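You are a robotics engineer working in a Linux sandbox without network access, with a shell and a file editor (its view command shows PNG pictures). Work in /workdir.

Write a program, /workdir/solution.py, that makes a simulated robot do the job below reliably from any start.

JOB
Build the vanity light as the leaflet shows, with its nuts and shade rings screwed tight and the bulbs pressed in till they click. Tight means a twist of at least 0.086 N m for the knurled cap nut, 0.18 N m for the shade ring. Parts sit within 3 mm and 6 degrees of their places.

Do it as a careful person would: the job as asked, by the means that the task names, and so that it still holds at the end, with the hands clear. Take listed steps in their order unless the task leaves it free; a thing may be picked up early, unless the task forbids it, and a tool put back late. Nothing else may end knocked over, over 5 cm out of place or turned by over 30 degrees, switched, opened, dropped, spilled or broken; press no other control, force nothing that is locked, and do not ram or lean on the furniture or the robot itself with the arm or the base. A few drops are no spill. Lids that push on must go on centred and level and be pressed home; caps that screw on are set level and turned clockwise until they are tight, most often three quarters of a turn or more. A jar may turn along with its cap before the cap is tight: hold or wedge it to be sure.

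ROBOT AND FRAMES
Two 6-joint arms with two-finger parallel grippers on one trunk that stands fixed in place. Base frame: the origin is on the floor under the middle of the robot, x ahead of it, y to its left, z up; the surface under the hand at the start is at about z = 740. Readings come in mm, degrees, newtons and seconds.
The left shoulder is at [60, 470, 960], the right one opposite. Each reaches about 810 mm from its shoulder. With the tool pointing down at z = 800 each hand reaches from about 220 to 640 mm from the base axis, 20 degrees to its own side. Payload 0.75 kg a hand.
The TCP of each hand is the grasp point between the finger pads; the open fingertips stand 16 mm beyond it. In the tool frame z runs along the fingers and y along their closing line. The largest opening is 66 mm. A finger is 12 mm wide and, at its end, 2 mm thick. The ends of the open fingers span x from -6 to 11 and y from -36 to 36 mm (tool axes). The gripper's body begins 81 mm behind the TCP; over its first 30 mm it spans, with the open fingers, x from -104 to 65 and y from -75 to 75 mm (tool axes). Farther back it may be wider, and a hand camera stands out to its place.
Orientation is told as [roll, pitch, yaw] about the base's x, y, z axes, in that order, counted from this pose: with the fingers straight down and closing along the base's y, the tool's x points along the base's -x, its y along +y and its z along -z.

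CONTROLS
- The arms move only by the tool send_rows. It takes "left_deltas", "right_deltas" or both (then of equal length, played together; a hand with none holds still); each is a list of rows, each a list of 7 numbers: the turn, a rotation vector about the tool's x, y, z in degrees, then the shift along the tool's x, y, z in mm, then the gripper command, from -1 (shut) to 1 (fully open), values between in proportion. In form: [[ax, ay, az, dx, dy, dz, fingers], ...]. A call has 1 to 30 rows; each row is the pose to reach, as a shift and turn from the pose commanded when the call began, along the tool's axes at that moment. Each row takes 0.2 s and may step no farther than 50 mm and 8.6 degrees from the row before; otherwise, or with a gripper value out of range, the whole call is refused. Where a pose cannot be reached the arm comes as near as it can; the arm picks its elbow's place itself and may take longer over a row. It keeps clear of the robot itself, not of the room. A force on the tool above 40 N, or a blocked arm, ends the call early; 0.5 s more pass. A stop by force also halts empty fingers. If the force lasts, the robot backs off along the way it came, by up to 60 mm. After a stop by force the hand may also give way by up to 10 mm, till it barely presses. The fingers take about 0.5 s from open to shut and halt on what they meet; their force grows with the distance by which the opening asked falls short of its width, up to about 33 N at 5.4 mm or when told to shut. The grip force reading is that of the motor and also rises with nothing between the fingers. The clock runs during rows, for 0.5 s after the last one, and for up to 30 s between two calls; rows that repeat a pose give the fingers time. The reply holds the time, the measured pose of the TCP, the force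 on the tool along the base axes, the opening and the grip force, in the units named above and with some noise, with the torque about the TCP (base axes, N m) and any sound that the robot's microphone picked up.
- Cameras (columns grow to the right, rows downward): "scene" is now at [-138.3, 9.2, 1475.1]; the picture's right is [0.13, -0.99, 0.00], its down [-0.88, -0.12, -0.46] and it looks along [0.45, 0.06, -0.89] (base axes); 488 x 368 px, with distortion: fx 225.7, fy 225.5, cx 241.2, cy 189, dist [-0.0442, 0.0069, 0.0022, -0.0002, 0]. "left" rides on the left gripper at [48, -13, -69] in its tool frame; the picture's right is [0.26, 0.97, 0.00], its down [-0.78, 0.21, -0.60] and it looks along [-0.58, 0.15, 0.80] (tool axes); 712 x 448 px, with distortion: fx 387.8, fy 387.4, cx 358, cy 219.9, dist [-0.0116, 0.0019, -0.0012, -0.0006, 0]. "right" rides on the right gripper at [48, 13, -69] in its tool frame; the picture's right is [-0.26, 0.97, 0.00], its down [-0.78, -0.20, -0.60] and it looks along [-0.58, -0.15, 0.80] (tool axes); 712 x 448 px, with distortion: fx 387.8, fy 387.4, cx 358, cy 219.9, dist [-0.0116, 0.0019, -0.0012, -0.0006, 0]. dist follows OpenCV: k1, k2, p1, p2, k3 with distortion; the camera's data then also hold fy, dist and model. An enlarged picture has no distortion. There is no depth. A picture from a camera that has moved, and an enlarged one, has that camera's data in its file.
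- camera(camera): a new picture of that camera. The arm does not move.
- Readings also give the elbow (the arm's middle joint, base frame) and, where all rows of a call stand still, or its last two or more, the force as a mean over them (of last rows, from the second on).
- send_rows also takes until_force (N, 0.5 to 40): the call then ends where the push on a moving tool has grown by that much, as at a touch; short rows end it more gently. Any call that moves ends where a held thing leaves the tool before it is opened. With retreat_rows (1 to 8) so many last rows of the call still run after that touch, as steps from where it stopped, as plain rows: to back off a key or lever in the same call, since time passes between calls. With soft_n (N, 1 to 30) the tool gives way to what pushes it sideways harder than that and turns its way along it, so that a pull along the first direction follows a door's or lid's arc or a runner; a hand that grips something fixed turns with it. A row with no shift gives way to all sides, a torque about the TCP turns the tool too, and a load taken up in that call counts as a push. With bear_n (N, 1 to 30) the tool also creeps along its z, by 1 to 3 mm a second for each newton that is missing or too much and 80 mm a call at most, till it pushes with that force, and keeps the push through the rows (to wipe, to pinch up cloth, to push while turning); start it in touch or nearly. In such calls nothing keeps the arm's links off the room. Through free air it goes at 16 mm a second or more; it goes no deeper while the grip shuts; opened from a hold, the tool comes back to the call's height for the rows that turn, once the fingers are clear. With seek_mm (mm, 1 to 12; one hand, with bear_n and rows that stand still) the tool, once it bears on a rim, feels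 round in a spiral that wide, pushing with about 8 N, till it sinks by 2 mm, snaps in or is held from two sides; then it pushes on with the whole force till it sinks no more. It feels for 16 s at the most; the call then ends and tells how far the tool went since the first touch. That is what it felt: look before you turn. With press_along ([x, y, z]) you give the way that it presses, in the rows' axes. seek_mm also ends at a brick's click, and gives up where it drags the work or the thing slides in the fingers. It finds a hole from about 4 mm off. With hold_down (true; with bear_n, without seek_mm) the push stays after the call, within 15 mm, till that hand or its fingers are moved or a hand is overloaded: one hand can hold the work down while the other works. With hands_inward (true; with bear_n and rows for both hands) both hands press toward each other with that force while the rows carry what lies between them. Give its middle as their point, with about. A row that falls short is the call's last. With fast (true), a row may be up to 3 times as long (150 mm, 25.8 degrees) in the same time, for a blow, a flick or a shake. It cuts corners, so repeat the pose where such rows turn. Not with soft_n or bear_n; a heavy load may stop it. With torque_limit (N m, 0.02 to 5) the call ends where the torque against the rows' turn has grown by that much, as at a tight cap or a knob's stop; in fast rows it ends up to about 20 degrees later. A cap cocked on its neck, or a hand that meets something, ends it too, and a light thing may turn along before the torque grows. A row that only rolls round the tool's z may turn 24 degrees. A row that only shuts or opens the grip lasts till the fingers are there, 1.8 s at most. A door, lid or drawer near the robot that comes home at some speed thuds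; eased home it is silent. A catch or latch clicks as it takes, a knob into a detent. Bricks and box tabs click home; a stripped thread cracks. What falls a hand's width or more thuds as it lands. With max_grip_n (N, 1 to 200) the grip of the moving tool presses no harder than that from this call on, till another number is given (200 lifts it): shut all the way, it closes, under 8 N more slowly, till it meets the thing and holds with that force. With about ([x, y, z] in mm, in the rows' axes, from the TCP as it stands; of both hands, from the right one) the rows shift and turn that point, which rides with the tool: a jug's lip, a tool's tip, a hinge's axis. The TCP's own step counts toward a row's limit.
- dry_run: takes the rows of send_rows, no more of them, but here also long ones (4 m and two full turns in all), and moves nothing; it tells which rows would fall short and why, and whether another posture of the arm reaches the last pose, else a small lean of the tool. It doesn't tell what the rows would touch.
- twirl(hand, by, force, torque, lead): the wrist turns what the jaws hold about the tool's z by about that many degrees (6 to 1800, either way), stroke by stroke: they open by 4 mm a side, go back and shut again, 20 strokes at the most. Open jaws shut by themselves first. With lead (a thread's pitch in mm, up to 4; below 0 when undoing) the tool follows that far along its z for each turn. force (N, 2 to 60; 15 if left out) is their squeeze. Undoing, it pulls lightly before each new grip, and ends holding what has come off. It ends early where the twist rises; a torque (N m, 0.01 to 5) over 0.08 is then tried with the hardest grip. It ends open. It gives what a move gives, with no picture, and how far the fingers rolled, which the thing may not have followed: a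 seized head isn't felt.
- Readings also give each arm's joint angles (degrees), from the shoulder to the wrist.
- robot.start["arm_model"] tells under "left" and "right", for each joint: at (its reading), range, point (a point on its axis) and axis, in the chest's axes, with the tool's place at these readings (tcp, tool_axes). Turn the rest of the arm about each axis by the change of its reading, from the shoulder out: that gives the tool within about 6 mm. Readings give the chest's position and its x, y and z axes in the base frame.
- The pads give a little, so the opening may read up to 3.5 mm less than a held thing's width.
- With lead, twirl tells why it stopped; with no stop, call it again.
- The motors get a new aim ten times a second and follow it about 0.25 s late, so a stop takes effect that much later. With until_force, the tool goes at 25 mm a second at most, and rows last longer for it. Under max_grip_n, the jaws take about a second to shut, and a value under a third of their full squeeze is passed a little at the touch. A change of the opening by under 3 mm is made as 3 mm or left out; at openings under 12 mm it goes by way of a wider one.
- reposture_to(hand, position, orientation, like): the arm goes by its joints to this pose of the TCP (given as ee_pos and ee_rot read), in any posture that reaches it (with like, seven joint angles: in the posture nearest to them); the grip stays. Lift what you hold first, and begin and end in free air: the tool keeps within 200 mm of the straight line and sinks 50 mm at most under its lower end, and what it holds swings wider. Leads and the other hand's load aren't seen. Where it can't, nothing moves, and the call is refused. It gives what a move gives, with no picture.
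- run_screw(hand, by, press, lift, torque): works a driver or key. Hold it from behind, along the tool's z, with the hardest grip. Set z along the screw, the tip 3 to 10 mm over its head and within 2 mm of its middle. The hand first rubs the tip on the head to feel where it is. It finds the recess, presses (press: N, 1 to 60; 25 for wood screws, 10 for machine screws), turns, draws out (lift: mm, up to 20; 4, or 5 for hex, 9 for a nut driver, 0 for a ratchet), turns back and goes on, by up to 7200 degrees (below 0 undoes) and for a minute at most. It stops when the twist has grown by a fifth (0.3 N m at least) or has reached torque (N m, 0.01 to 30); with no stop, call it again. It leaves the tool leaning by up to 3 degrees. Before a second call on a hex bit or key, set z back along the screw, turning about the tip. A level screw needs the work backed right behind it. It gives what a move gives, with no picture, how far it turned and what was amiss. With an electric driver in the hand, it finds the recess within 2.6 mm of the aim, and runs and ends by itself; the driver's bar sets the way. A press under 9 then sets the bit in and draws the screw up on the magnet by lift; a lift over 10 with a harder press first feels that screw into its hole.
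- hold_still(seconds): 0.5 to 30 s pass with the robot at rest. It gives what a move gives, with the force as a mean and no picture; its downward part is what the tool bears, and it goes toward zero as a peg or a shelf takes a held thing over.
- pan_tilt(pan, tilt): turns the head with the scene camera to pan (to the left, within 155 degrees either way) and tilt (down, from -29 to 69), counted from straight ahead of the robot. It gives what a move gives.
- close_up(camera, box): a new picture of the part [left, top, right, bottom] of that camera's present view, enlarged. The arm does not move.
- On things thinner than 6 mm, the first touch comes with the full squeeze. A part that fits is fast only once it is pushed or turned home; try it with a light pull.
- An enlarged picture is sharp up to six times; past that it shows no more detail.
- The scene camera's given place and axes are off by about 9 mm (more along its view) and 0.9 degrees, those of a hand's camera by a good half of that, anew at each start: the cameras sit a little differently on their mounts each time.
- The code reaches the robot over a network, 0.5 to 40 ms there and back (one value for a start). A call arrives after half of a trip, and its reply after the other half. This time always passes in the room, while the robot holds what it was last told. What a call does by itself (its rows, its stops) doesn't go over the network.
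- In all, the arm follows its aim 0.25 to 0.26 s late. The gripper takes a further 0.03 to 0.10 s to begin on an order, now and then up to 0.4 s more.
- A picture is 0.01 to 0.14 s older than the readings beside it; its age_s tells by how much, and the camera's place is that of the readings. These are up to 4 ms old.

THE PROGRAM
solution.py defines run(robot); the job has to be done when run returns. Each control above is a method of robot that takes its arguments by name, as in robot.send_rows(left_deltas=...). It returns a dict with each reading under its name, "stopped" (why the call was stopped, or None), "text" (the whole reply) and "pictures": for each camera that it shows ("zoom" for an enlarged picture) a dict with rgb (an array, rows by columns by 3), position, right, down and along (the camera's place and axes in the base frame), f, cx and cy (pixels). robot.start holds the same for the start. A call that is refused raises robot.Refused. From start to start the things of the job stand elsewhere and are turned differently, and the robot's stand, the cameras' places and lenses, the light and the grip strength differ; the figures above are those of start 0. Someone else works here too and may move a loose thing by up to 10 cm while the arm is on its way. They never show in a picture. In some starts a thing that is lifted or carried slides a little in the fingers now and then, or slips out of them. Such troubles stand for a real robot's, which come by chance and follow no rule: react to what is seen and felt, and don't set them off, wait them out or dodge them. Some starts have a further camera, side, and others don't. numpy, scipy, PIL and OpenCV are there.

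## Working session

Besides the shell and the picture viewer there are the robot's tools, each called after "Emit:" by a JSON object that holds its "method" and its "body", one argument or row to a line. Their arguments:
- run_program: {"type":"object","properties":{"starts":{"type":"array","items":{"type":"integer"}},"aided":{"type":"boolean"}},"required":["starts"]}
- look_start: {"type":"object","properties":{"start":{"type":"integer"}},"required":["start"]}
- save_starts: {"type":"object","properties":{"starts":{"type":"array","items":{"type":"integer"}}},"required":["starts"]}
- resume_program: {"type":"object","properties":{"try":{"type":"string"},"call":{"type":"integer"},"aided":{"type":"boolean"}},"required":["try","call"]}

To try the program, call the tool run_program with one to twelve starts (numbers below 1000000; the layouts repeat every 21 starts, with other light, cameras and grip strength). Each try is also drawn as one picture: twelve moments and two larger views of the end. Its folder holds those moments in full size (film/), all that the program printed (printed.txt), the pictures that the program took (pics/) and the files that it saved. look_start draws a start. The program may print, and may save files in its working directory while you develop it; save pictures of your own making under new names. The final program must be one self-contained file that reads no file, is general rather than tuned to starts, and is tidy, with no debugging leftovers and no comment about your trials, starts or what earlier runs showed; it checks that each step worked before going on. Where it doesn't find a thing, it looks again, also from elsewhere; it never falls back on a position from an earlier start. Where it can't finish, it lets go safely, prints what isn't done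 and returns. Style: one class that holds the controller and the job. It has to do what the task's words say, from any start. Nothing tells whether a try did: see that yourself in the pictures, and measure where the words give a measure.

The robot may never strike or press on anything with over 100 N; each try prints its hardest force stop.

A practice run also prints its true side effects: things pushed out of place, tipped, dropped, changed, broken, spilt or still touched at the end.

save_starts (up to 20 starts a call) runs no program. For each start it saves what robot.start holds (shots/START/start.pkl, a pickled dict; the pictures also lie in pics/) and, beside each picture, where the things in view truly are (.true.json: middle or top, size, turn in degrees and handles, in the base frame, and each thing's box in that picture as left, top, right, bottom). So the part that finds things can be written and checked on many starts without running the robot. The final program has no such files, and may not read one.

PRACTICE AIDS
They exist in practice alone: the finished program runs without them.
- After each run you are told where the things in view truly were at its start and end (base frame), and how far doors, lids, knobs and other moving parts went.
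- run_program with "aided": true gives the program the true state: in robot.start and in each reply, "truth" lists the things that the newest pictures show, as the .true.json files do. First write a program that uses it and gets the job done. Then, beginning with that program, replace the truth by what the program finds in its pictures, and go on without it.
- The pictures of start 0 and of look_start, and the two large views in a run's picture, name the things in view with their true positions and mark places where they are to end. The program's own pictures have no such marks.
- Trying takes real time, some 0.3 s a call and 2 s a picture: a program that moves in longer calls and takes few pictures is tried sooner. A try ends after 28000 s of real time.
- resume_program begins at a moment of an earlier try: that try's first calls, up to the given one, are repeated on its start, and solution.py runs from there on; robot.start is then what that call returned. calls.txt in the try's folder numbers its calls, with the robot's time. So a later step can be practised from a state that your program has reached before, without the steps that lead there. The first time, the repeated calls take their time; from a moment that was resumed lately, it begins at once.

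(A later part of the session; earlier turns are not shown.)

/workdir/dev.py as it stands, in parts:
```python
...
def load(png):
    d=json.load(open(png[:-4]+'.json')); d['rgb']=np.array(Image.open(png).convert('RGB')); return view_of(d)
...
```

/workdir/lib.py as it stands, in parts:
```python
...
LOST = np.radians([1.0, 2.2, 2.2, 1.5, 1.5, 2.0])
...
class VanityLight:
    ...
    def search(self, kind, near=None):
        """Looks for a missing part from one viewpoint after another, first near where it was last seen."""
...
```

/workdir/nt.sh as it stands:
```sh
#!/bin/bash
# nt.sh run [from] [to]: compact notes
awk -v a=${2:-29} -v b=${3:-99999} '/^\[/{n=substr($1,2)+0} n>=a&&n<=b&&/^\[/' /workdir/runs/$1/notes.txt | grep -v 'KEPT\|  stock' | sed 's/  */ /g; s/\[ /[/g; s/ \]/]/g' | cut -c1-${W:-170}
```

Emit:
{"method": "run_program", "body": {
  "starts": [33,34,35,36,37,38],
  "aided": true
}}

```text
start 33: the program ran to its end; ended at 225 s after 197 calls; force stops 0; side effects: none; picture: runs/021_start33/film.png
truly, at the start (base frame, mm): lamp cover bar middle [327.0, 150.0, 760.0], turned -90.0 degrees; socket cup middle [622.0, -81.0, 758.0], turned 175.0 degrees; shade gasket middle [573.0, 355.0, 759.0], turned 90.0 degrees; frosted dish shade middle [326.0, 470.0, 766.0], turned -177.0 degrees; socket cup middle [280.0, -300.0, 757.0], turned 82.0 degrees; shade gasket middle [573.0, 275.0, 759.0], turned 90.0 degrees; frosted dish shade middle [540.0, 475.0, 766.0], turned 90.0 degrees; socket cup middle [404.0, -150.0, 758.0], turned -99.0 degrees; shade gasket middle [573.0, 195.0, 759.0], turned 90.0 degrees; frosted dish shade middle [545.0, -185.0, 766.0], turned 90.0 degrees; knurled cap nut middle [456.0, -226.0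, 759.0], turned 142.0 degrees; knurled cap nut middle [375.0, -238.0, 759.0], turned -86.0 degrees; shade ring middle [573.0, 105.0, 759.0], turned 90.0 degrees; push-in bulb middle [418.0, 655.0, 759.0], turned -142.0 degrees; shade ring middle [538.0, 1.0, 759.0], turned 95.0 degrees; push-in bulb middle [723.0, 495.0, 759.0], turned 76.0 degrees
truly, at the end (base frame, mm): lamp cover bar middle [327.0, 150.0, 760.0], turned -90.0 degrees; socket cup middle [622.0, -81.0, 758.0], turned 175.0 degrees; shade gasket middle [574.0, 356.0, 759.0], turned 80.0 degrees; frosted dish shade middle [326.0, 470.0, 766.0], turned -177.0 degrees; socket cup middle [280.0, -300.0, 757.0], turned 82.0 degrees; shade gasket middle [573.0, 275.0, 759.0], turned 90.0 degrees; frosted dish shade middle [540.0, 475.0, 766.0], turned 90.0 degrees; socket cup middle [404.0, -150.0, 758.0], turned -99.0 degrees; shade gasket middle [573.0, 195.0, 759.0], turned 90.0 degrees; frosted dish shade middle [545.0, -185.0, 766.0], turned 90.0 degrees; knurled cap nut middle [456.0, -226.0, 759.0], turned 142.0 degrees; knurled cap nut middle [375.0, -238.0, 759.0], turned -86.0 degrees; shade ring middle [573.0, 105.0, 759.0], turned 90.0 degrees; push-in bulb middle [418.0, 655.0, 759.0], turned -142.0 degrees; shade ring middle [538.0, 1.0, 759.0], turned 95.0 degrees; push-in bulb middle [723.0, 495.0, 759.0], turned 76.0 degrees
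ght_load
    self.tr('load',view.tool[:3,3]); super().sight_load(view)
                                     ~~~~~~~~~~~~~~~~~~^^^^^^
  File "solution.py", line 1064, in sight_load
    raise Hitch(f"the {kind} lies otherwise in the fingers")
<run_path>.Hitch: the gasket lies otherwise in the fingers

start 34: the program ran to its end; ended at 243 s after 214 calls; force stops 0; side effects: none; picture: runs/021_start34/film.png
truly, at the start (base frame, mm): lamp cover bar middle [327.0, 250.0, 760.0], turned -90.0 degrees; socket cup middle [366.0, -201.0, 758.0], turned -97.0 degrees; shade gasket middle [573.0, 455.0, 759.0], turned 90.0 degrees; frosted dish shade middle [382.0, 572.0, 766.0], turned -21.0 degrees; socket cup middle [277.0, -122.0, 756.0], turned -145.0 degrees; shade gasket middle [573.0, 375.0, 759.0], turned 90.0 degrees; frosted dish shade middle [540.0, 575.0, 766.0], turned 90.0 degrees; socket cup middle [395.0, -50.0, 758.0], turned 101.0 degrees; shade gasket middle [573.0, 295.0, 759.0], turned 90.0 degrees; frosted dish shade middle [595.0, -125.0, 766.0], turned -165.0 degrees; knurled cap nut middle [470.0, -101.0, 759.0], turned 80.0 degrees; knurled cap nut middle [305.0, -213.0, 759.0], turned -139.0 degrees; shade ring middle [573.0, 205.0, 759.0], turned 90.0 degrees; push-in bulb middle [328.0, 715.0, 771.0], turned -18.0 degrees; shade ring middle [636.0, 117.0, 756.0], turned -80.0 degrees; push-in bulb middle [594.0, 676.0, 768.0], turned -98.0 degrees
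truly, at the end (base frame, mm): lamp cover bar middle [327.0, 250.0, 760.0], turned -90.0 degrees; socket cup middle [366.0, -201.0, 758.0], turned -97.0 degrees; shade gasket middle [442.0, 251.0, 785.0], turned 59.0 degrees; frosted dish shade middle [382.0, 572.0, 766.0], turned -21.0 degrees; socket cup middle [277.0, -122.0, 756.0], turned -146.0 degrees; shade gasket middle [445.0, 389.0, 823.0], turned 84.0 degrees; frosted dish shade middle [540.0, 575.0, 766.0], turned 90.0 degrees; socket cup middle [395.0, -50.0, 758.0], turned 101.0 degrees; shade gasket middle [573.0, 295.0, 759.0], turned 90.0 degrees; frosted dish shade middle [595.0, -125.0, 766.0], turned -165.0 degrees; knurled cap nut middle [470.0, -101.0, 759.0], turned 80.0 degrees; shade ring middle [573.0, 205.0, 759.0], turned 90.0 degrees; push-in bulb middle [328.0, 716.0, 771.0], turned -11.0 degrees; shade ring middle [637.0, 117.0, 756.0], turned -80.0 degrees; push-in bulb middle [594.0, 676.0, 768.0], turned -98.0 degrees; shade ring middle [545.0, 131.0, 759.0], turned -48.0 degrees
  ~~~~~~~~~~~~~~^^^^^^^^^^^^
  File "solution.py", line 804, in follow
    raise Hitch("a move was cut short: " + (self.reply["stopped"] or "out of reach"))
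<run_path>.Hitch: a move was cut short: stopped in row 3 (left hand): the held thing left the tool; the commanded pose is now the measured one

start 35: the program ran to its end; ended at 191 s after 182 calls; force stops 0; side effects: none; picture: runs/021_start35/film.png
truly, at the start (base frame, mm): lamp cover bar middle [336.0, 241.0, 760.0], turned -86.0 degrees; socket cup middle [291.0, -24.0, 758.0], turned 50.0 degrees; shade gasket middle [573.0, 455.0, 759.0], turned 90.0 degrees; frosted dish shade middle [574.0, 754.0, 762.0], turned -81.0 degrees; socket cup middle [370.0, -177.0, 758.0], turned -170.0 degrees; shade gasket middle [573.0, 375.0, 759.0], turned 90.0 degrees; frosted dish shade middle [510.0, 598.0, 766.0], turned 84.0 degrees; socket cup middle [406.0, -36.0, 758.0], turned -20.0 degrees; shade gasket middle [573.0, 295.0, 759.0], turned 90.0 degrees; frosted dish shade middle [597.0, -81.0, 766.0], turned -79.0 degrees; knurled cap nut middle [486.0, -74.0, 759.0], turned -100.0 degrees; knurled cap nut middle [316.0, -196.0, 759.0], turned 5.0 degrees; shade ring middle [612.0, 225.0, 759.0], turned 141.0 degrees; push-in bulb middle [320.0, 734.0, 763.0], turned 100.0 degrees; shade ring middle [564.0, 154.0, 759.0], turned 179.0 degrees; push-in bulb middle [453.0, 771.0, 759.0], turned 25.0 degrees
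truly, at the end (base frame, mm): lamp cover bar middle [336.0, 241.0, 760.0], turned -86.0 degrees; socket cup middle [291.0, -24.0, 758.0], turned 50.0 degrees; shade gasket middle [574.0, 456.0, 761.0], turned 84.0 degrees; frosted dish shade middle [574.0, 754.0, 762.0], turned -81.0 degrees; socket cup middle [370.0, -177.0, 758.0], turned -170.0 degrees; shade gasket middle [444.0, 390.0, 785.0], turned 89.0 degrees; frosted dish shade middle [510.0, 598.0, 766.0], turned 84.0 degrees; socket cup middle [406.0, -36.0, 758.0], turned -20.0 degrees; frosted dish shade middle [597.0, -81.0, 766.0], turned -79.0 degrees; knurled cap nut middle [486.0, -74.0, 759.0], turned -100.0 degrees; knurled cap nut middle [316.0, -196.0, 759.0], turned 5.0 degrees; shade ring middle [612.0, 225.0, 759.0], turned 141.0 degrees; push-in bulb middle [320.0, 734.0, 763.0], turned 99.0 degrees; shade ring middle [564.0, 154.0, 759.0], turned 179.0 degrees; push-in bulb middle [453.0, 771.0, 759.0], turned 25.0 degrees; shade ring middle [559.0, 61.0, 759.0], turned -66.0 degrees
; arm=moves[0][0]
    ~~~~~~~~~~~~~~^^^^^^^^^^^^
  File "solution.py", line 801, in follow
    self.feel_loads()
    ~~~~~~~~~~~~~~~^^
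  File "solution.py", line 826, in feel_loads
    raise Hitch(f"the {part.kind} slipped out of the fingers")
<run_path>.Hitch: the gasket slipped out of the fingers

start 36: the program ran to its end; ended at 240 s after 215 calls; force stops 0; side effects: none; picture: runs/021_start36/film.png
truly, at the start (base frame, mm): lamp cover bar middle [327.0, 250.0, 760.0], turned -90.0 degrees; socket cup middle [292.0, -43.0, 758.0], turned 165.0 degrees; shade gasket middle [573.0, 455.0, 759.0], turned 90.0 degrees; frosted dish shade middle [370.0, 575.0, 766.0], turned 90.0 degrees; socket cup middle [379.0, -172.0, 758.0], turned -2.0 degrees; shade gasket middle [573.0, 375.0, 759.0], turned 90.0 degrees; frosted dish shade middle [527.0, 610.0, 766.0], turned 87.0 degrees; socket cup middle [467.0, -32.0, 758.0], turned 56.0 degrees; shade gasket middle [573.0, 295.0, 759.0], turned 90.0 degrees; frosted dish shade middle [606.0, -139.0, 766.0], turned 46.0 degrees; knurled cap nut middle [420.0, -120.0, 759.0], turned 90.0 degrees; knurled cap nut middle [445.0, -290.0, 750.0], turned -119.0 degrees; shade ring middle [563.0, 199.0, 759.0], turned -33.0 degrees; push-in bulb middle [443.0, 786.0, 759.0], turned -178.0 degrees; shade ring middle [573.0, 125.0, 759.0], turned 90.0 degrees; push-in bulb middle [282.0, 735.0, 763.0], turned -143.0 degrees
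truly, at the end (base frame, mm): lamp cover bar middle [327.0, 250.0, 760.0], turned -90.0 degrees; socket cup middle [292.0, -43.0, 758.0], turned 165.0 degrees; shade gasket middle [570.0, 454.0, 762.0], turned 89.0 degrees; frosted dish shade middle [370.0, 575.0, 766.0], turned 90.0 degrees; socket cup middle [379.0, -172.0, 758.0], turned -2.0 degrees; shade gasket middle [442.0, 111.0, 785.0], turned 51.0 degrees; frosted dish shade middle [527.0, 610.0, 766.0], turned 87.0 degrees; socket cup middle [467.0, -32.0, 758.0], turned 56.0 degrees; shade gasket middle [573.0, 295.0, 759.0], turned 90.0 degrees; frosted dish shade middle [606.0, -139.0, 766.0], turned 46.0 degrees; knurled cap nut middle [420.0, -120.0, 759.0], turned 90.0 degrees; knurled cap nut middle [445.0, -290.0, 750.0], turned -119.0 degrees; shade ring middle [563.0, 199.0, 759.0], turned -33.0 degrees; push-in bulb middle [443.0, 786.0, 759.0], turned -178.0 degrees; shade ring middle [573.0, 125.0, 759.0], turned 90.0 degrees; push-in bulb middle [282.0, 735.0, 763.0], turned -143.0 degrees
; arm=moves[0][0]
    ~~~~~~~~~~~~~~^^^^^^^^^^^^
  File "solution.py", line 801, in follow
    self.feel_loads()
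    ~~~~~~~~~~~~~~~^^
  File "solution.py", line 826, in feel_loads
    raise Hitch(f"the {part.kind} slipped out of the fingers")
<run_path>.Hitch: the gasket slipped out of the fingers

start 37: the program ran to its end; ended at 261 s after 208 calls; force stops 0; side effects: none; picture: runs/021_start37/film.png
truly, at the start (base frame, mm): lamp cover bar middle [327.0, 50.0, 760.0], turned -90.0 degrees; socket cup middle [366.0, -366.0, 758.0], turned 85.0 degrees; shade gasket middle [573.0, 255.0, 759.0], turned 90.0 degrees; frosted dish shade middle [370.0, 375.0, 766.0], turned 90.0 degrees; socket cup middle [477.0, -418.0, 758.0], turned 171.0 degrees; shade gasket middle [573.0, 175.0, 759.0], turned 90.0 degrees; frosted dish shade middle [540.0, 375.0, 766.0], turned 90.0 degrees; socket cup middle [473.0, -318.0, 758.0], turned -15.0 degrees; shade gasket middle [573.0, 95.0, 759.0], turned 90.0 degrees; frosted dish shade middle [623.0, -266.0, 766.0], turned -72.0 degrees; knurled cap nut middle [411.0, -297.0, 759.0], turned 167.0 degrees; knurled cap nut middle [546.0, -375.0, 759.0], turned -144.0 degrees; shade ring middle [712.0, 323.0, 750.0], turned 19.0 degrees; push-in bulb middle [341.0, 572.0, 759.0], turned 33.0 degrees; shade ring middle [594.0, -47.0, 759.0], turned 27.0 degrees; push-in bulb middle [414.0, 562.0, 759.0], turned -161.0 degrees
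truly, at the end (base frame, mm): lamp cover bar middle [327.0, 50.0, 760.0], turned -90.0 degrees; socket cup middle [366.0, -366.0, 758.0], turned 85.0 degrees; shade gasket middle [580.0, 252.0, 761.0], turned 95.0 degrees; frosted dish shade middle [370.0, 375.0, 766.0], turned 90.0 degrees; socket cup middle [477.0, -418.0, 758.0], turned 171.0 degrees; shade gasket middle [574.0, 174.0, 759.0], turned 91.0 degrees; frosted dish shade middle [540.0, 375.0, 766.0], turned 90.0 degrees; socket cup middle [473.0, -318.0, 758.0], turned -15.0 degrees; shade gasket middle [580.0, 92.0, 761.0], turned 113.0 degrees; frosted dish shade middle [623.0, -266.0, 766.0], turned -72.0 degrees; knurled cap nut middle [411.0, -297.0, 759.0], turned 167.0 degrees; knurled cap nut middle [546.0, -375.0, 759.0], turned -144.0 degrees; shade ring middle [712.0, 323.0, 750.0], turned 19.0 degrees; push-in bulb middle [341.0, 572.0, 759.0], turned 33.0 degrees; shade ring middle [594.0, -47.0, 759.0], turned 27.0 degrees; push-in bulb middle [414.0, 562.0, 759.0], turned -161.0 degrees

start 38: the program ran to its end; ended at 249 s after 229 calls; force stops 0; side effects: none; picture: runs/021_start38/film.png
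truly, at the start (base frame, mm): lamp cover bar middle [327.0, 200.0, 760.0], turned -90.0 degrees; socket cup middle [299.0, -124.0, 758.0], turned 13.0 degrees; shade gasket middle [573.0, 405.0, 759.0], turned 90.0 degrees; frosted dish shade middle [336.0, 518.0, 766.0], turned -83.0 degrees; socket cup middle [308.0, -219.0, 758.0], turned 96.0 degrees; shade gasket middle [573.0, 325.0, 759.0], turned 90.0 degrees; frosted dish shade middle [516.0, 541.0, 766.0], turned -180.0 degrees; socket cup middle [420.0, -90.0, 758.0], turned 90.0 degrees; shade gasket middle [573.0, 245.0, 759.0], turned 90.0 degrees; frosted dish shade middle [557.0, -208.0, 766.0], turned -8.0 degrees; knurled cap nut middle [421.0, -144.0, 759.0], turned -129.0 degrees; knurled cap nut middle [523.0, -10.0, 759.0], turned -83.0 degrees; shade ring middle [575.0, 72.0, 759.0], turned 90.0 degrees; push-in bulb middle [282.0, 608.0, 764.0], turned -82.0 degrees; shade ring middle [502.0, -64.0, 759.0], turned 86.0 degrees; push-in bulb middle [405.0, 726.0, 759.0], turned 35.0 degrees
truly, at the end (base frame, mm): lamp cover bar middle [327.0, 200.0, 760.0], turned -90.0 degrees; socket cup middle [299.0, -124.0, 758.0], turned 13.0 degrees; shade gasket middle [444.0, 60.0, 785.0], turned 40.0 degrees; frosted dish shade middle [336.0, 518.0, 766.0], turned -83.0 degrees; socket cup middle [308.0, -219.0, 758.0], turned 96.0 degrees; shade gasket middle [443.0, 339.0, 785.0], turned 71.0 degrees; frosted dish shade middle [516.0, 541.0, 766.0], turned -180.0 degrees; socket cup middle [420.0, -90.0, 758.0], turned 90.0 degrees; shade gasket middle [574.0, 238.0, 761.0], turned 73.0 degrees; frosted dish shade middle [557.0, -208.0, 766.0], turned -8.0 degrees; knurled cap nut middle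 [421.0, -144.0, 759.0], turned -129.0 degrees; knurled cap nut middle [523.0, -10.0, 759.0], turned -83.0 degrees; shade ring middle [575.0, 72.0, 759.0], turned 90.0 degrees; push-in bulb middle [282.0, 608.0, 764.0], turned -82.0 degrees; shade ring middle [502.0, -64.0, 759.0], turned 86.0 degrees; push-in bulb middle [405.0, 726.0, 759.0], turned 35.0 degrees
```

```bash
cd /workdir; W=140 ./nt.sh 021_start34 31 130 | grep -v 'settle\|calib\|hidden' | cut -d' ' -f1,3- | head -120
```

```text
[33 part 0.75 0.75 n176 [-2.06 -1.16 -0.86] axis [-0. -0. 1.] z 755.7
[37 gap 50.8 high -1.0
[37 TR gripped gap 50.8 F 2.5 tips 750.2 [573.0, 375.0, 759.0] t 1
[37 ease [0. 0. 0.]
[38 TR gap 50.8 F 2.1 [573.0, 375.0, 760.0] t 1
[38 ease [0.4 -0.24 1.2]
[39 TR gap 50.8 F 1.9 [574.0, 375.0, 761.0] t 1
[39 ease [0.53 -0.25 2.29]
[40 TR gap 50.2 F 0.3 [573.0, 375.0, 763.0] t 1
[40 ease [0.34 -0.07 4.89]
[41 TR gap 46.6 F 2.0 [573.0, 375.0, 763.0] t 0
[41 ease [0.27 -0.21 8.09]
[43 TR load [574.0, 375.0, 786.0] t 0
[43 load 0.45 n267 [1.41 0.6 8.6 -1.24 3.48 0.53] at [6.14 0.6 18.85] gap 46.3
[43 DELIVER gasket cost 0.1 0.0 lean 1 d 451 q456 [-6. 58. 0.]
[44 STOPPED send_rows stopped in row 1 (left hand): the held thing left the tool; the commanded pose is now the measured one
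[44 HITCH a move was cut short: stopped in row 1 (left hand): the held thing left the tool; the commanded pose is now the measured one
[44 DELIVER gasket cost 0.1 0.0 lean 1 d 451 q456 [-6. 58. 0.]
[45 UNSURE [0.47 0.76 0.08 -0.41 0.43 0.64]
[48 TR load [573.0, 295.0, 759.0] t 0
[48 load 0.27 n266 [13.99 8.66 6.45 0.48 24.15 -0.23] at [20.12 9.26 25.3] gap 45.4
[50 FORGET gasket [441.51 256.1 859.03]
[50 TRUE [573.0, 295.0, 759.0] tilt 0 est-true [-131.1 -39.1 102.]
[50 HITCH the gasket slipped out of the fingers
[50 SEARCH gasket [441.51 256.1 859.03] 0
[52 seat 0.16 0.49 n23 [-4.52 -1.89 63.67] tilt 27.3 want 33.8
[52 TRUE [573.0, 295.0, 759.0] tilt 0 est-true [-137.3 -180.5 55.4]
[52 seat 0.25 0.31 n67 [-1.74 -1.57 41.17] tilt 1.7 want 33.8
[52 TRUE [573.0, 295.0, 759.0] tilt 0 est-true [-134.4 -40.1 33.2]
[52 seat 0.27 0.27 n78 [-0.57 -2.72 63.48] tilt 23.0 want 33.8
[52 TRUE [580.0, 372.0, 761.0] tilt 23 est-true [-141.5 22.3 53.3]
[52 SEARCH gasket [441.51 256.1 859.03] 0.7
[54 PICK gasket left cost 0.3 grip 2 [569.84 462.41 755.95] lean 10 d 480 q456 [-4. 43. -2.] to 0.0
[56 part 0.71 0.71 n176 [-2.18 -0.38 1.6] axis [0. -0. 1.] z 757.6
[61 gap 49.0 high -1.2
[61 TR gripped gap 49.0 F 3.8 tips 751.8 [573.0, 456.0, 759.0] t 0
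[61 ease [0. 0. 0.]
[62 TR gap 49.0 F 3.0 [572.0, 455.0, 762.0] t 0
[62 ease [-0.7 -1.12 2.6]
[63 TR gap 49.0 F 3.7 [573.0, 456.0, 763.0] t 1
[63 ease [-0.46 0.46 3.98]
[64 TR gap 46.4 F 2.9 [573.0, 455.0, 763.0] t 2
[64 ease [-0.1 -1.02 7.53]
[65 STOPPED send_rows stopped in row 3 (left hand): the held thing left the tool; the commanded pose is now the measured one
[65 HITCH a move was cut short: stopped in row 3 (left hand): the held thing left the tool; the commanded pose is now the measured one
[65 DELIVER gasket cost 0.1 0.0 lean 3 d 460 q456 [-4. 61. -1.]
[66 UNSURE [-0.56 0.13 0.91 -0.58 -0.3 -0.42]
[69 TR load [573.0, 295.0, 759.0] t 0
[69 load 0.30 n258 [10.86 0.66 9.31 -0.73 12.72 -0.81] at [15.75 0.67 19.28] gap 42.8
[71 FORGET gasket [440.61 255.29 857.88]
[71 TRUE [573.0, 295.0, 759.0] tilt 0 est-true [-132. -39.9 100.8]
[71 HITCH the gasket slipped out of the fingers
[71 SEARCH gasket [440.61 255.29 857.88] 0
[73 seat 0.18 0.48 n24 [-4.07 -1.5 63.33] tilt 27.2 want 33.8
[73 TRUE [573.0, 295.0, 759.0] tilt 0 est-true [-136.8 -180.1 55.1]
[73 seat 0.25 0.38 n61 [-0.62 -2.83 37.32] tilt 2.3 want 33.8
[73 TRUE [573.0, 295.0, 759.0] tilt 0 est-true [-133.2 -41.4 29.3]
[73 seat 0.27 0.27 n85 [-0.56 -1.24 66.42] tilt 25.0 want 33.8
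[73 TRUE [580.0, 372.0, 761.0] tilt 23 est-true [-141.8 23.2 56.2]
[73 SEARCH gasket [440.61 255.29 857.88] 0.7
[75 PICK gasket left cost 0.3 grip 2 [569.78 461.96 757.46] lean 10 d 479 q456 [-4. 42. -3.] to 0.0
[77 part 0.75 0.75 n185 [-1.73 0.12 0.67] axis [0. -0. 1.] z 758.1
[82 gap 49.1 high 1.0
[82 TR gripped gap 49.1 F 3.1 tips 754.5 [574.0, 455.0, 759.0] t 0
[82 ease [0. 0. 0.]
[83 TR gap 49.1 F 3.3 [574.0, 456.0, 759.0] t 0
[83 ease [-0.21 0.56 0.32]
[84 TR gap 49.1 F 2.9 [574.0, 456.0, 762.0] t 0
[84 ease [-0.29 0.88 3.11]
[85 TR gap 46.6 F 14.5 [575.0, 455.0, 763.0] t 2
[85 ease [1.06 -0.29 7.12]
[86 STOPPED send_rows stopped in row 3 (left hand): the held thing left the tool; the commanded pose is now the measured one
[86 HITCH a move was cut short: stopped in row 3 (left hand): the held thing left the tool; the commanded pose is now the measured on
[86 DELIVER gasket cost 0.1 0.0 lean 3 d 460 q456 [-5. 61. -1.]
[87 UNSURE [0.02 1.07 0.04 -0.67 0.01 0.23]
[90 TR load [573.0, 295.0, 759.0] t 0
[90 load 0.29 n249 [10.87 0.06 9.82 -0.64 11.37 0.25] at [15.36 0.04 22.08] gap 45.2
[92 FORGET gasket [441.96 256.95 858.92]
[92 TRUE [573.0, 295.0, 759.0] tilt 0 est-true [-130.6 -38.3 101.9]
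[92 HITCH the gasket slipped out of the fingers
[92 SEARCH gasket [441.96 256.95 858.92] 0
[94 seat 0.12 0.53 n21 [-4.61 -2.07 64.49] tilt 27.2 want 33.8
[94 TRUE [573.0, 295.0, 759.0] tilt 0 est-true [-137.3 -180.7 56.3]
[94 seat 0.23 0.38 n61 [-0.35 -3.18 36.59] tilt 2.2 want 33.8
[94 TRUE [573.0, 295.0, 759.0] tilt 0 est-true [-132.9 -41.8 28.6]
[94 seat 0.27 0.27 n81 [-0.72 -2.86 64.75] tilt 24.4 want 33.8
[94 TRUE [580.0, 372.0, 761.0] tilt 23 est-true [-141.7 22.1 54.6]
[94 SEARCH gasket [441.96 256.95 858.92] 0.7
[96 PICK gasket left cost 0.3 grip 1 [569.9 461.73 754.86] lean 2 d 508 q456 [-3. 55. -36.] to 0.0
[98 part 0.71 0.71 n176 [-0.52 -0.42 4.28] axis [0.05 -0.02 1.] z 759.1
[98 PICK gasket left cost 0.2 grip 2 [569.38 461.3 759.13] lean 7 d 489 q456 [-3. 47. -2.] to 0.0
[100 part 0.75 0.75 n215 [-0.28 0.61 0.92] axis [0.11 -0.03 0.99] z 760.0
[103 gap 49.5 high -0.4
[103 TR gripped gap 49.5 F 3.4 tips 755.0 [574.0, 455.0, 762.0] t 7
[103 ease [0. 0. 0.]
[104 TR gap 49.5 F 2.7 [574.0, 456.0, 763.0] t 7
[104 ease [-0.47 0.59 1.36]
[105 TR gap 48.8 F 1.2 [574.0, 456.0, 764.0] t 7
[105 ease [-0.07 0.99 4.22]
[106 TR gap 49.1 F 1.5 [573.0, 456.0, 765.0] t 7
[106 ease [-1.26 0.15 4.62]
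[107 TR gap 47.9 F 3.0 [575.0, 455.0, 764.0] t 7
[107 ease [0.52 -0.22 8.46]
[108 STOPPED send_rows stopped in row 3 (left hand): the held thing left the tool; the commanded pose is now the measured one
[108 HITCH a move was cut short: stopped in row 3 (left hand): the held thing left the tool; the commanded pose is now the measured o
[108 DELIVER gasket cost 0.1 0.0 lean 4 d 460 q456 [-5. 61. -1.]
[109 UNSURE [0.22 1.68 -1.08 -0.71 0.58 0.43]
[112 TR load [573.0, 295.0, 759.0] t 0
[112 load 0.30 n253 [1.06 -6.73 5.01 1.34 43.59 -1.7] at [4.95 -6.73 15.91] gap 45.0
[114 FORGET gasket [446.29 253.98 860.35]
[114 TRUE [573.0, 295.0, 759.0] tilt 0 est-true [-126.3 -41.2 103.3]
[114 HITCH the gasket slipped out of the fingers
[114 SEARCH gasket [446.29 253.98 860.35] 0
[116 seat 0.06 0.26 n17 [-1.39 -1.01 72.63] tilt 26.3 want 33.8
[116 TRUE [573.0, 295.0, 759.0] tilt 0 est-true [-134. -179.6 64.4]
[116 seat 0.26 0.38 n64 [-1.1 -3.95 40.12] tilt 1.0 want 33.8
[116 TRUE [573.0, 295.0, 759.0] tilt 0 est-true [-133.6 -42.5 32.1]
[116 seat 0.33 0.33 n83 [-0.49 -2.96 65.3] tilt 24.8 want 33.8
[116 TRUE [580.0, 372.0, 761.0] tilt 23 est-true [-141.5 22. 55.1]
[116 SEARCH gasket [446.29 253.98 860.35] 0.7
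```

```bash
cd /workdir && cat > gs.py <<'E'
import sys,re,glob
for f in sorted(glob.glob('/workdir/runs/%s_start*/notes.txt'%sys.argv[1])):
    print('==',f.split('/')[-2]); line=''
    for l in open(f):
        l=re.sub(r'\s+',' ',l).replace('.0,',',').replace('.0]',']').replace('[ ','[').replace(' ]',']')
        m=re.match(r'\[(\d+) \S+\] ?(.*)',l)
        if not m: continue
        n,t=m.groups()
        if t.startswith('PICK'): 
            if 'g' in line[4:]: print(line)
            line=n+' L'+re.search(r'lean (\d+)',t).group(1)+' '
        elif t.startswith('TR gripped'): a=re.search(r'gap (\S+) F (\S+) tips (\S+) \[(.*)\] t (\S+)',t).groups(); line+='g%s tips%s z%s t%s>'%(a[0],a[2][1:],a[3].split()[2][1:],a[4])
        elif t.startswith('TR gap'): a=re.search(r'gap (\S+) F (\S+) \[(.*)\] t (\S+)',t).groups(); line+=' %s/%s/t%s'%(round(float(a[0])),a[2].split()[2][1:],a[3])
        elif t.startswith('TR load'): a=re.search(r'\[(.*)\] t (\S+)',t).groups(); line+=' |z%s t%s'%(a[0].split()[2],a[1])
        elif t.startswith('load'): line+=' s'+t.split()[1]+' at'+str([round(float(v)) for v in re.search(r'at \[(.*)\]',t).group(1).split()]).replace(' ','')
        elif t.startswith(('tipped','drawn','let down')): line+=' %s%s'%(t[0].upper(),str([round((float(v)+70)%140-70 if k==1 else float(v),1) for k,v in enumerate(re.search(r'\[(.*?)\]',t).group(1).split())]).replace(' ',''))
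        elif t.startswith('STOPPED'): line+=' STOP'
        elif t.startswith('put down'): line+=' PUT'
        elif t.startswith('FORGET'): line+=' LOST'
        elif t.startswith('HITCH') and 'cut short' not in t and 'slipped' not in t: line+=' H:'+t[17:35]
        elif t.startswith('seat') and 'LOST' not in line: line+=' seat s%s h%s'%(t.split()[2],round(float(re.search(r'\[(.*?)\]',t).group(1).split()[2])))
        elif t.startswith('TRUE') and 'LOST' not in line: line+=' true '+t.split()[3]+t.split()[5]
    print(line)
E
python3 gs.py 021
```

```text
== 021_start33
33 L10 g50.4 tips53.6 z59 t0> 50/63/t2 46/63/t3 STOP |z759 t0 s0.22 at[11,2,8] LOST
48 L11 g49.1 tips54.2 z59 t1> 49/63/t1 49/62/t2 STOP |z759 t0 s0.20 at[10,2,9] LOST
64 L11 g49.1 tips54.6 z59 t0> 49/62/t0 47/63/t2 STOP |z759 t0 s0.20 at[11,2,7] LOST
79 L11 g49.1 tips53.8 z59 t0> 49/60/t1 49/63/t2 49/64/t3 STOP 44/59/t0 |z759 t0 s0.34 at[-10,-2,4] LOST
98 L12 g49.1 tips53.9 z59 t1> 49/61/t1 48/63/t1 49/60/t0 STOP |z759 t0 s0.29 at[9,1,13] LOST
115 L11 g49.7 tips53.6 z59 t1> 49/60/t1 49/63/t1 STOP 45/62/t11 |z762 t11 s0.24 at[-8,-2,0] LOST
138 L3 g50.2 tips53.6 z62 t11> 50/63/t11 50/65/t11 49/65/t10 STOP |z761 t18 s0.19 at[-8,-5,4] LOST
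155 L3 g50.2 tips54.6 z61 t18> 51/61/t17 50/63/t17 50/66/t17 STOP 43/62/t9 |z762 t9 s0.31 at[13,-4,21] LOST
172 L1 g50.8 tips54.9 z62 t9> 51/63/t8 51/64/t9 51/64/t8 STOP 42/61/t6 |z759 t0 s0.29 at[15,0,22] LOST
188 L10 g50.2 tips54.7 z60 t3> 50/61/t3 50/63/t4 STOP 45/60/t3 |z759 t0 s0.53 at[-11,-1,2] H:lies otherwise in 
== 021_start34
30 L10 g50.8 tips50.2 z59 t1> 51/60/t1 51/61/t1 50/63/t1 47/63/t0 |z786 t0 s0.45 at[6,1,19] STOP |z759 t0 s0.27 at[20,9,25] LOST
54 L10 g49.0 tips51.8 z59 t0> 49/62/t0 49/63/t1 46/63/t2 STOP |z759 t0 s0.30 at[16,1,19] LOST
75 L10 g49.1 tips54.5 z59 t0> 49/59/t0 49/62/t0 47/63/t2 STOP |z759 t0 s0.29 at[15,0,22] LOST
98 L7 g49.5 tips55.0 z62 t7> 50/63/t7 49/64/t7 49/65/t7 48/64/t7 STOP |z759 t0 s0.30 at[5,-7,16] LOST
120 L12 g49.1 tips53.4 z59 t0> 49/59/t0 49/62/t0 49/63/t0 49/65/t0 |z790 t0 s0.59 at[5,0,12] |z862 t14 s0.60 at[5,0,12] 49/27/t15 T[2.1,-1.9,77.1] 49/26/t16 D[-1.3,1.2,76.4] 49/21/t14 L[-2.0,0.8,72.0] seat s0.84 h37 true 785]0
144 L4 g50.9 tips50.9 z61 t23> 51/61/t23 51/62/t23 51/65/t23 50/62/t22 STOP |z761 t23 s0.28 at[-4,4,0] LOST
161 L2 g50.2 tips53.8 z61 t23> 50/62/t23 50/67/t21 50/67/t22 50/70/t22 |z794 t21 s0.61 at[3,0,11] |z865 t9 s0.60 at[3,0,11] 50/32/t9 T[3.4,-0.3,78.6] 50/28/t4 D[-3.5,-0.5,77.0] 50/25/t18 L[-2.2,-0.7,72.6] seat s0.86 h72 true 822]17 H:is not seen on its
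181 L8 g50.8 tips13.9 z22 t17> 51/23/t14 51/23/t13 51/26/t13 51/27/t13 STOP |z821 t18 s0.29 at[14,-6,17] LOST H:is not seen on its
204 L4 g50.8 tips15.4 z21 t17> 51/21/t17 51/24/t17 51/26/t17 51/28/t17 STOP
== 021_start35
33 L10 g50.4 tips54.4 z59 t0> 50/62/t1 50/63/t1 46/63/t3 STOP |z759 t0 s0.36 at[7,-2,17] H:lies otherwise in  |z759 t0 s0.74 at[2,-2,15] H:lies otherwise in  |z759 t0 s0.77 at[-4,0,10] 46/59/t0 T[-2.5,-1.6,77.8] 46/59/t0 D[1.2,1.7,72.6] 46/59/t0 L[1.3,1.9,72.1] seat s0.27 h84 true 759]0 H:is not seen on its seat s0.31 h33 true 759]0 H:is not seen on its seat s0.37 h70 true 759]0 H:is not seen on its seat s0.28 h69 true 759]0 LOST H:is not seen on its
71 L11 g50.6 tips53.9 z59 t1> 51/61/t1 51/63/t1 51/66/t1 |z791 t1 s0.64 at[4,0,13] |z861 t13 s0.62 at[4,0,13] 51/30/t13 T[3.5,-0.6,79.3] 51/30/t14 D[-0.2,-0.6,79.4] 51/24/t14 L[-0.6,-0.3,73.6] seat s0.89 h36 true 785]0
94 L10 g50.4 tips53.8 z60 t2> 50/62/t1 50/63/t2 STOP 44/62/t8 |z762 t9 s0.28 at[-11,-4,3] LOST
109 L5 g50.2 tips51.9 z62 t9> 50/62/t9 50/64/t9 48/65/t9 48/64/t8 STOP |z759 t0 s0.24 at[-8,-1,2] LOST
128 L1 g50.2 tips52.9 z62 t9> 50/62/t9 50/65/t10 STOP 43/59/t0 |z759 t0 s0.32 at[-6,0,2] LOST
148 L11 g49.4 tips53.3 z59 t0> 49/59/t0 49/63/t0 48/61/t4 STOP |z759 t0 s0.27 at[15,9,22] LOST
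167 L11 g50.4 tips52.7 z59 t1> 50/60/t1 50/63/t1 50/63/t1 48/63/t2 STOP |z759 t0 s0.28 at[9,-4,12] LOST
== 021_start36
33 L10 g50.7 tips54.4 z59 t0> 51/62/t1 51/63/t3 50/64/t6 STOP |z759 t0 s0.24 at[9,-3,13] LOST
59 L6 g50.7 tips55.0 z62 t7> 51/63/t7 50/64/t7 45/62/t8 STOP |z759 t0 s0.23 at[8,-3,13] LOST
82 L5 g49.1 tips53.7 z62 t12> 49/62/t12 48/65/t12 48/65/t11 48/65/t11 STOP |z762 t3 s0.75 at[3,0,18] PUT
114 L10 g50.7 tips55.4 z59 t1> 51/61/t1 51/62/t1 STOP 44/59/t0 |z759 t0 s0.24 at[0,4,6] LOST
132 L11 g50.4 tips56.3 z59 t0> 50/60/t0 50/62/t0 48/63/t8 STOP |z759 t0 s0.25 at[3,-2,16] LOST
149 L11 g50.5 tips55.7 z60 t2> 51/61/t5 50/64/t12 50/65/t17 STOP |z759 t0 s0.24 at[9,-3,12] LOST
165 L11 g49.8 tips55.3 z59 t1> 50/60/t1 50/60/t1 50/62/t3 STOP 44/62/t11 |z762 t11 s0.24 at[13,-1,17] LOST
181 L4 g49.4 tips56.2 z63 t11> 49/64/t11 49/65/t11 49/63/t12 STOP |z762 t11 s0.27 at[6,2,10] LOST
198 L2 g50.3 tips53.9 z62 t10> 50/62/t10 50/65/t9 49/65/t9 STOP |z762 t10 s0.23 at[-15,-4,1] LOST
== 021_start37
33 L9 g50.4 tips49.9 z60 t2> 50/62/t2 49/64/t2 STOP |z759 t0 s0.22 at[17,5,20] LOST
51 L12 g50.0 tips50.8 z59 t1> 50/60/t1 50/61/t1 49/63/t2 STOP 49/61/t7 STOP |z759 t0 s0.22 at[-9,-1,3] LOST
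108 L10 g49.2 tips53.9 z61 t18> 49/62/t18 48/66/t18 STOP |z759 t0 s0.30 at[-2,-2,11] LOST H:s not found 
158 L27 g50.4 tips54.6 z60 t2> 50/63/t3 STOP 45/59/t0 |z759 t0 s0.35 at[6,1,13] LOST
174 L28 g50.4 tips55.6 z59 t0> 50/62/t0 50/63/t0 50/67/t0 STOP |z759 t0 s0.30 at[-1,-2,10] LOST
192 L20 g49.2 tips54.4 z59 t1> 49/61/t1 STOP 44/59/t0 |z759 t0 s0.28 at[-6,3,2] LOST
== 021_start38
30 L10 g49.0 tips54.4 z60 t2> 49/63/t2 49/63/t2 47/63/t1 STOP |z759 t0 s0.33 at[9,1,8] LOST
47 L11 g49.0 tips55.3 z60 t1> 49/62/t2 48/63/t1 STOP 44/59/t0 |z759 t0 s0.32 at[7,-3,17] LOST
64 L9 g49.0 tips54.5 z60 t1> 49/62/t2 48/63/t1 STOP 44/64/t1 |z798 t1 s0.67 at[4,0,19] |z759 t0 s0.25 at[7,-12,21] LOST
88 L11 g50.7 tips51.8 z60 t2> 51/61/t2 50/63/t2 48/62/t7 STOP |z762 t8 s0.28 at[5,1,11] LOST
108 L2 g49.6 tips53.5 z62 t8> 49/63/t5 49/64/t5 49/66/t5 49/69/t5 |z796 t5 s0.64 at[3,0,11] |z862 t12 s0.67 at[3,0,12] 49/31/t12 T[-3.3,1.0,79.7] 49/30/t13 D[-0.0,-0.1,78.7] 49/25/t7 L[-0.1,-0.6,74.1] seat s0.90 h35 true 785]0
131 L3 g49.6 tips50.6 z61 t23> 50/65/t22 49/66/t22 |z792 t22 s0.61 at[5,0,13] |z865 t10 s0.58 at[5,0,13] 49/33/t10 T[1.4,-0.9,78.5] 49/30/t7 D[-2.1,2.4,76.4] 49/26/t4 L[-2.3,2.7,72.5] seat s0.89 h36 true 785]0
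151 L10 g50.7 tips53.6 z60 t2> 51/60/t2 51/63/t2 STOP 44/59/t0 |z759 t0 s0.21 at[-8,-2,7] LOST
169 L10 g50.3 tips53.8 z59 t1> 50/62/t2 50/64/t4 STOP 44/63/t7 |z762 t10 s0.22 at[20,3,13] LOST
186 L11 g50.3 tips55.8 z62 t10> 50/62/t9 48/63/t13 49/66/t14 STOP |z762 t9 s0.28 at[15,-1,19] LOST
205 L11 g50.7 tips56.9 z62 t8> 51/64/t8 STOP 46/61/t21 |z761 t21 s0.58 at[-9,0,-1] H:lies otherwise in  |z761 t21 s0.49 at[-16,-1,-1] 46/85/t0 T[0.1,0.7,78.7] 46/85/t0 D[-1.6,0.5,74.1] 46/85/t0 L[-1.8,0.4,71.5] seat s0.35 h75 true 785]0 H:is not seen on its seat s0.47 h30 true 761]21
```

```bash
cd /workdir && W=120 ./nt.sh 021_start34 124 142 | grep  'TR\|load' | cut -d' ' -f1,3-; W=120 ./nt.sh 021_start35 75 90 | grep  'TR\|load' | cut -d' ' -f1,3-; python3 - <<'E'
import pickle
for run,a,b in (('021_start34',125,136),('021_start35',76,86),('021_start35',36,60)):
    s,log=pickle.load(open(f'/workdir/runs/{run}/log.pkl','rb'))
    print(run,[(n,l[2].get('left_finger_gap'),l[2].get('left_grasp_force')) for n,l in enumerate(log,1) if a<=n<=b and 'time_s' in l[2]])
s,log=pickle.load(open(f'/workdir/runs/021_start35/log.pkl','rb'))
print([(n,[(t['centre'],t['tilt']) for t in l[2].get('truth',[]) if 'gasket' in t['name']]) for n,l in enumerate(log,1) if n in (41,44,47,50,56,60)])
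E
```

```text
[127 TR gripped gap 49.1 F 0.5 tips 753.4 [574.0, 456.0, 759.0] t 0
[128 TR gap 49.1 F 0.8 [573.0, 456.0, 759.0] t 0
[129 TR gap 49.1 F 0.1 [574.0, 456.0, 762.0] t 0
[130 TR gap 49.1 F 0.7 [574.0, 456.0, 763.0] t 0
[131 TR gap 49.1 F 0.8 [573.0, 456.0, 765.0] t 0
[133 TR load [573.0, 456.0, 790.0] t 0
[133 load 0.59 n280 [0.34 -0.14 0.73 -0.12 -0.37 0.03] at [5. -0.14 11.83] gap 49.1
[135 TR load [446.0, 252.0, 862.0] t 14
[135 load 0.60 n281 [-0. 0.01 -0.1 0.08 0.24 0.] at [5. -0.13 11.73] gap 49.1
[139 TR gap 49.1 F 0.7 [446.0, 248.0, 827.0] t 15
[140 TR gap 49.1 F 0.9 [443.0, 251.0, 826.0] t 16
[141 TR gap 49.1 F 0.6 [443.0, 250.0, 821.0] t 14
[77 TR gripped gap 50.6 F 1.3 tips 753.9 [573.0, 375.0, 759.0] t 1
[78 TR gap 50.6 F 0.6 [573.0, 375.0, 761.0] t 1
[79 TR gap 50.6 F 1.0 [574.0, 376.0, 763.0] t 1
[80 TR gap 50.6 F 0.4 [574.0, 376.0, 766.0] t 1
[82 TR load [575.0, 375.0, 791.0] t 1
[82 load 0.64 n275 [-0.33 -0.07 1.32 -0.77 -0.84 0.16] at [4.22 -0.03 12.96] gap 50.6
[84 TR load [447.0, 388.0, 861.0] t 13
[84 load 0.62 n275 [-0.01 0.01 -0.07 0.09 0.07 -0.02] at [4.2 -0.03 12.89] gap 50.6
[89 TR gap 50.6 F 0.1 [448.0, 390.0, 830.0] t 13
[90 TR gap 50.6 F 1.1 [444.0, 390.0, 830.0] t 14
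021_start34 [(125, 61.9, 0.1), (126, 61.9, 0.0), (127, 49.1, 0.5), (128, 49.1, 0.8), (129, 49.1, 0.1), (130, 49.1, 0.7), (131, 49.1, 0.8), (132, 49.1, 0.8), (134, 49.1, 0.6), (136, 49.1, 0.7)]
021_start35 [(76, 63.4, 0.1), (77, 50.6, 1.3), (78, 50.6, 0.6), (79, 50.6, 1.0), (80, 50.6, 0.4), (81, 50.6, 0.4), (83, 50.6, 1.1), (85, 50.6, 1.1), (86, 50.6, 0.9)]
021_start35 [(37, 63.0, 0.1), (38, 63.0, 0.0), (39, 50.4, 3.4), (40, 50.4, 3.5), (41, 49.6, 0.3), (42, 45.6, 3.8), (43, 45.6, 0.1), (44, 45.6, 0.0), (45, 45.6, 0.0), (46, 45.6, 0.1), (48, 45.6, 0.0), (50, 45.6, 0.1), (52, 45.6, 0.1), (53, 45.6, 0.0), (54, 45.6, 0.2), (55, 45.6, 0.0), (56, 63.4, 0.0), (57, 63.4, 0.1), (59, 63.4, 0.1)]
[(41, [([573.0, 454.0, 763.0], 1), ([573.0, 375.0, 759.0], 0), ([573.0, 295.0, 759.0], 0)]), (44, [([572.0, 455.0, 759.0], 0), ([573.0, 375.0, 759.0], 0), ([573.0, 295.0, 759.0], 0)]), (47, [([572.0, 455.0, 759.0], 0), ([573.0, 375.0, 759.0], 0), ([573.0, 295.0, 759.0], 0)]), (50, [([572.0, 455.0, 759.0], 0), ([573.0, 375.0, 759.0], 0), ([573.0, 295.0, 759.0], 0)]), (56, [([572.0, 455.0, 759.0], 0), ([573.0, 375.0, 759.0], 0), ([573.0, 295.0, 759.0], 0)]), (60, [([572.0, 455.0, 759.0], 0), ([573.0, 375.0, 759.0], 0), ([573.0, 295.0, 759.0], 0)])]
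```

```bash
cd /workdir && python3 - <<'E'
import pickle,glob,numpy as np
for f in sorted(glob.glob('/workdir/runs/021_start*/log.pkl')):
    s,log=pickle.load(open(f,'rb')); print(f[-16:-8])
    for n,l in enumerate(log):
        if l[1].get('max_grip_n')==1:
            prev=[x for x in log[:n] if 'time_s' in x[2]][-1]
            seq=[(x[2]['left_finger_gap'],x[2]['left_grasp_force']) for x in log[n:n+6] if 'time_s' in x[2]]
            print('  ',n+1,'from',prev[2]['left_finger_gap'],'dt %.1f'%(l[2]['time_s']-prev[2]['time_s']),' '.join('%.1f/%.1f'%v for v in seq))
E
```

```text
_start33
   37 from 63.0 dt 2.2 50.4/3.9 50.2/3.0 46.3/2.0 43.9/0.1 43.9/0.0 43.9/0.0
   53 from 63.0 dt 2.3 49.1/3.4 49.1/3.7 49.0/4.4 45.2/0.1 45.2/0.0 45.2/0.0
   68 from 63.0 dt 2.3 49.1/3.4 49.1/4.3 47.3/0.3 43.9/0.1 43.9/0.0 43.9/0.1
   84 from 61.9 dt 1.5 49.1/1.3 49.1/1.2 49.1/0.0 49.1/0.8 44.1/0.0 45.9/0.0
   103 from 63.0 dt 2.3 49.1/3.8 49.1/3.9 48.2/0.9 48.8/4.6 44.3/0.0 44.3/0.1
   121 from 61.7 dt 1.5 49.7/2.8 49.3/2.2 49.1/1.9 44.8/0.0 44.8/0.0
   143 from 61.7 dt 2.0 50.2/3.5 50.2/3.9 49.5/0.2 49.0/2.3 43.6/0.1 43.6/0.1
   160 from 63.0 dt 3.2 50.2/0.4 50.6/1.1 50.2/0.7 50.2/1.3 43.2/0.0 43.2/0.1
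   176 from 63.0 dt 1.6 50.8/2.1 50.8/1.8 50.6/2.1 50.8/2.2 42.3/1.4 45.4/0.1
   192 from 62.5 dt 1.6 50.2/2.7 50.2/2.6 50.2/2.5 44.6/0.1 44.6/0.0
_start34
   37 from 63.0 dt 1.6 50.8/2.5 50.8/2.1 50.8/1.9 50.2/0.3 46.6/2.0 46.3/0.5
   61 from 63.0 dt 2.3 49.0/3.8 49.0/3.0 49.0/3.7 46.4/2.9 45.9/0.1 45.7/0.3
   82 from 62.6 dt 2.2 49.1/3.1 49.1/3.3 49.1/2.9 46.6/14.5 45.2/0.1 45.2/0.1
   103 from 63.0 dt 2.3 49.5/3.4 49.5/2.7 48.8/1.2 49.1/1.5 47.9/3.0 46.1/0.0
   127 from 61.9 dt 1.5 49.1/0.5 49.1/0.8 49.1/0.1 49.1/0.7 49.1/0.8 49.1/0.8
   148 from 63.2 dt 5.6 50.9/0.5 50.8/1.3 50.8/1.1 50.8/0.3 49.7/4.3 45.4/0.1
   166 from 63.0 dt 1.6 50.2/0.8 50.2/0.4 50.2/0.0 50.2/0.8 50.2/1.3 50.2/1.1
   188 from 63.0 dt 1.5 50.8/2.9 50.8/2.4 50.8/2.5 50.8/2.5 50.8/2.5 43.7/0.6
   209 from 61.9 dt 2.0 50.8/2.8 50.8/3.3 50.8/3.4 50.8/2.8 50.8/3.1 45.7/0.1
_start35
   39 from 63.0 dt 2.3 50.4/3.4 50.4/3.5 49.6/0.3 45.6/3.8 45.6/0.1 45.6/0.0
   77 from 63.4 dt 1.5 50.6/1.3 50.6/0.6 50.6/1.0 50.6/0.4 50.6/0.4
   98 from 62.8 dt 1.6 50.4/3.1 50.4/3.2 50.4/1.8 44.3/0.8 44.1/0.0
   115 from 63.0 dt 2.2 50.2/3.9 50.2/3.4 50.2/3.0 47.5/6.6 48.3/1.7 45.1/0.0
   135 from 63.0 dt 1.5 50.2/0.6 50.2/1.0 50.2/0.8 43.3/0.4 43.3/0.2
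   155 from 61.5 dt 1.5 49.4/2.2 49.4/2.5 49.1/2.4 48.1/6.2 45.4/0.1 45.4/0.0
   171 from 63.0 dt 2.2 50.4/3.7 50.4/3.8 49.8/0.8 49.8/1.1 48.1/0.1 44.9/0.0
_start36
   41 from 63.0 dt 1.6 50.7/1.6 50.7/1.9 50.7/2.6 50.5/1.0 45.6/0.1 45.6/0.1
   64 from 61.6 dt 2.0 50.7/3.1 50.7/3.2 50.3/2.0 44.8/0.1 43.3/0.1 43.3/0.0
   88 from 61.5 dt 2.0 49.1/3.6 49.1/3.2 48.4/1.6 48.4/1.1 48.2/0.5 43.5/0.8
   121 from 63.0 dt 1.5 50.7/2.7 50.7/2.3 50.7/2.2 44.5/0.0 44.5/0.0
   137 from 61.5 dt 2.0 50.4/3.2 50.4/2.9 50.4/3.3 47.5/10.7 45.1/0.0 45.1/0.0
   153 from 63.0 dt 1.5 50.5/1.2 50.7/1.8 50.5/2.1 50.5/2.3 43.0/0.1 45.9/0.1
   169 from 61.9 dt 1.5 49.8/3.0 49.8/3.0 49.7/2.5 49.8/2.4 44.2/0.2 44.2/0.0
   186 from 63.0 dt 2.2 49.4/2.8 49.4/2.5 48.7/0.4 48.7/3.4 44.9/0.1 44.9/0.1
   205 from 61.9 dt 2.1 50.3/2.9 50.3/3.2 49.6/0.4 49.1/4.1 44.2/0.0 44.2/0.1
_start37
   38 from 63.2 dt 1.5 50.4/1.6 50.4/0.9 49.2/3.0 44.4/0.1 44.4/0.1 44.4/0.1
   56 from 61.6 dt 2.0 50.0/4.2 50.0/3.7 50.0/3.8 49.2/1.4 48.8/4.1 44.0/0.1
   114 from 62.8 dt 2.3 49.2/3.7 49.2/3.6 48.4/1.2 44.0/0.1 44.0/0.1 44.0/0.0
   164 from 62.8 dt 1.5 50.4/1.1 50.4/2.1 45.2/0.1 45.2/0.1 26.4/0.0
   178 from 63.2 dt 1.6 50.4/1.4 50.4/1.5 50.4/0.7 50.4/0.9 45.2/2.3 42.8/0.0
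   198 from 63.2 dt 2.2 49.2/3.9 49.2/3.6 44.0/0.1 44.0/0.0 26.0/0.1
_start38
   35 from 62.9 dt 1.7 49.0/3.4 49.0/2.8 49.0/3.8 46.6/8.7 42.5/0.0 45.6/0.0
   51 from 62.6 dt 2.3 49.0/4.2 49.0/3.8 48.3/1.3 43.9/0.0 43.9/0.0
   71 from 62.9 dt 2.0 49.0/3.4 49.0/3.0 48.3/0.6 44.5/1.0 44.5/1.3
   94 from 62.9 dt 1.5 50.7/2.7 50.7/1.9 50.3/1.4 47.9/14.8 45.6/0.1 45.6/0.1
   112 from 61.5 dt 1.5 49.6/3.5 49.3/1.5 49.0/0.9 49.0/0.7 49.0/0.8 49.0/1.1
   136 from 63.2 dt 2.3 49.6/4.0 49.6/3.6 48.6/1.2 48.6/1.0 48.6/0.8
   156 from 63.2 dt 1.5 50.7/1.7 50.7/1.5 50.7/0.2 43.9/0.1 43.9/0.0
   173 from 61.9 dt 2.0 50.3/3.3 50.3/3.5 50.3/2.7 43.9/0.4 43.9/0.0
   191 from 62.9 dt 1.6 50.3/1.5 50.3/1.6 48.3/8.6 49.3/3.8 44.2/0.0 44.2/0.1
   209 from 62.9 dt 2.1 50.7/3.9 50.7/3.6 45.6/0.0 45.6/0.0 45.6/0.1
```

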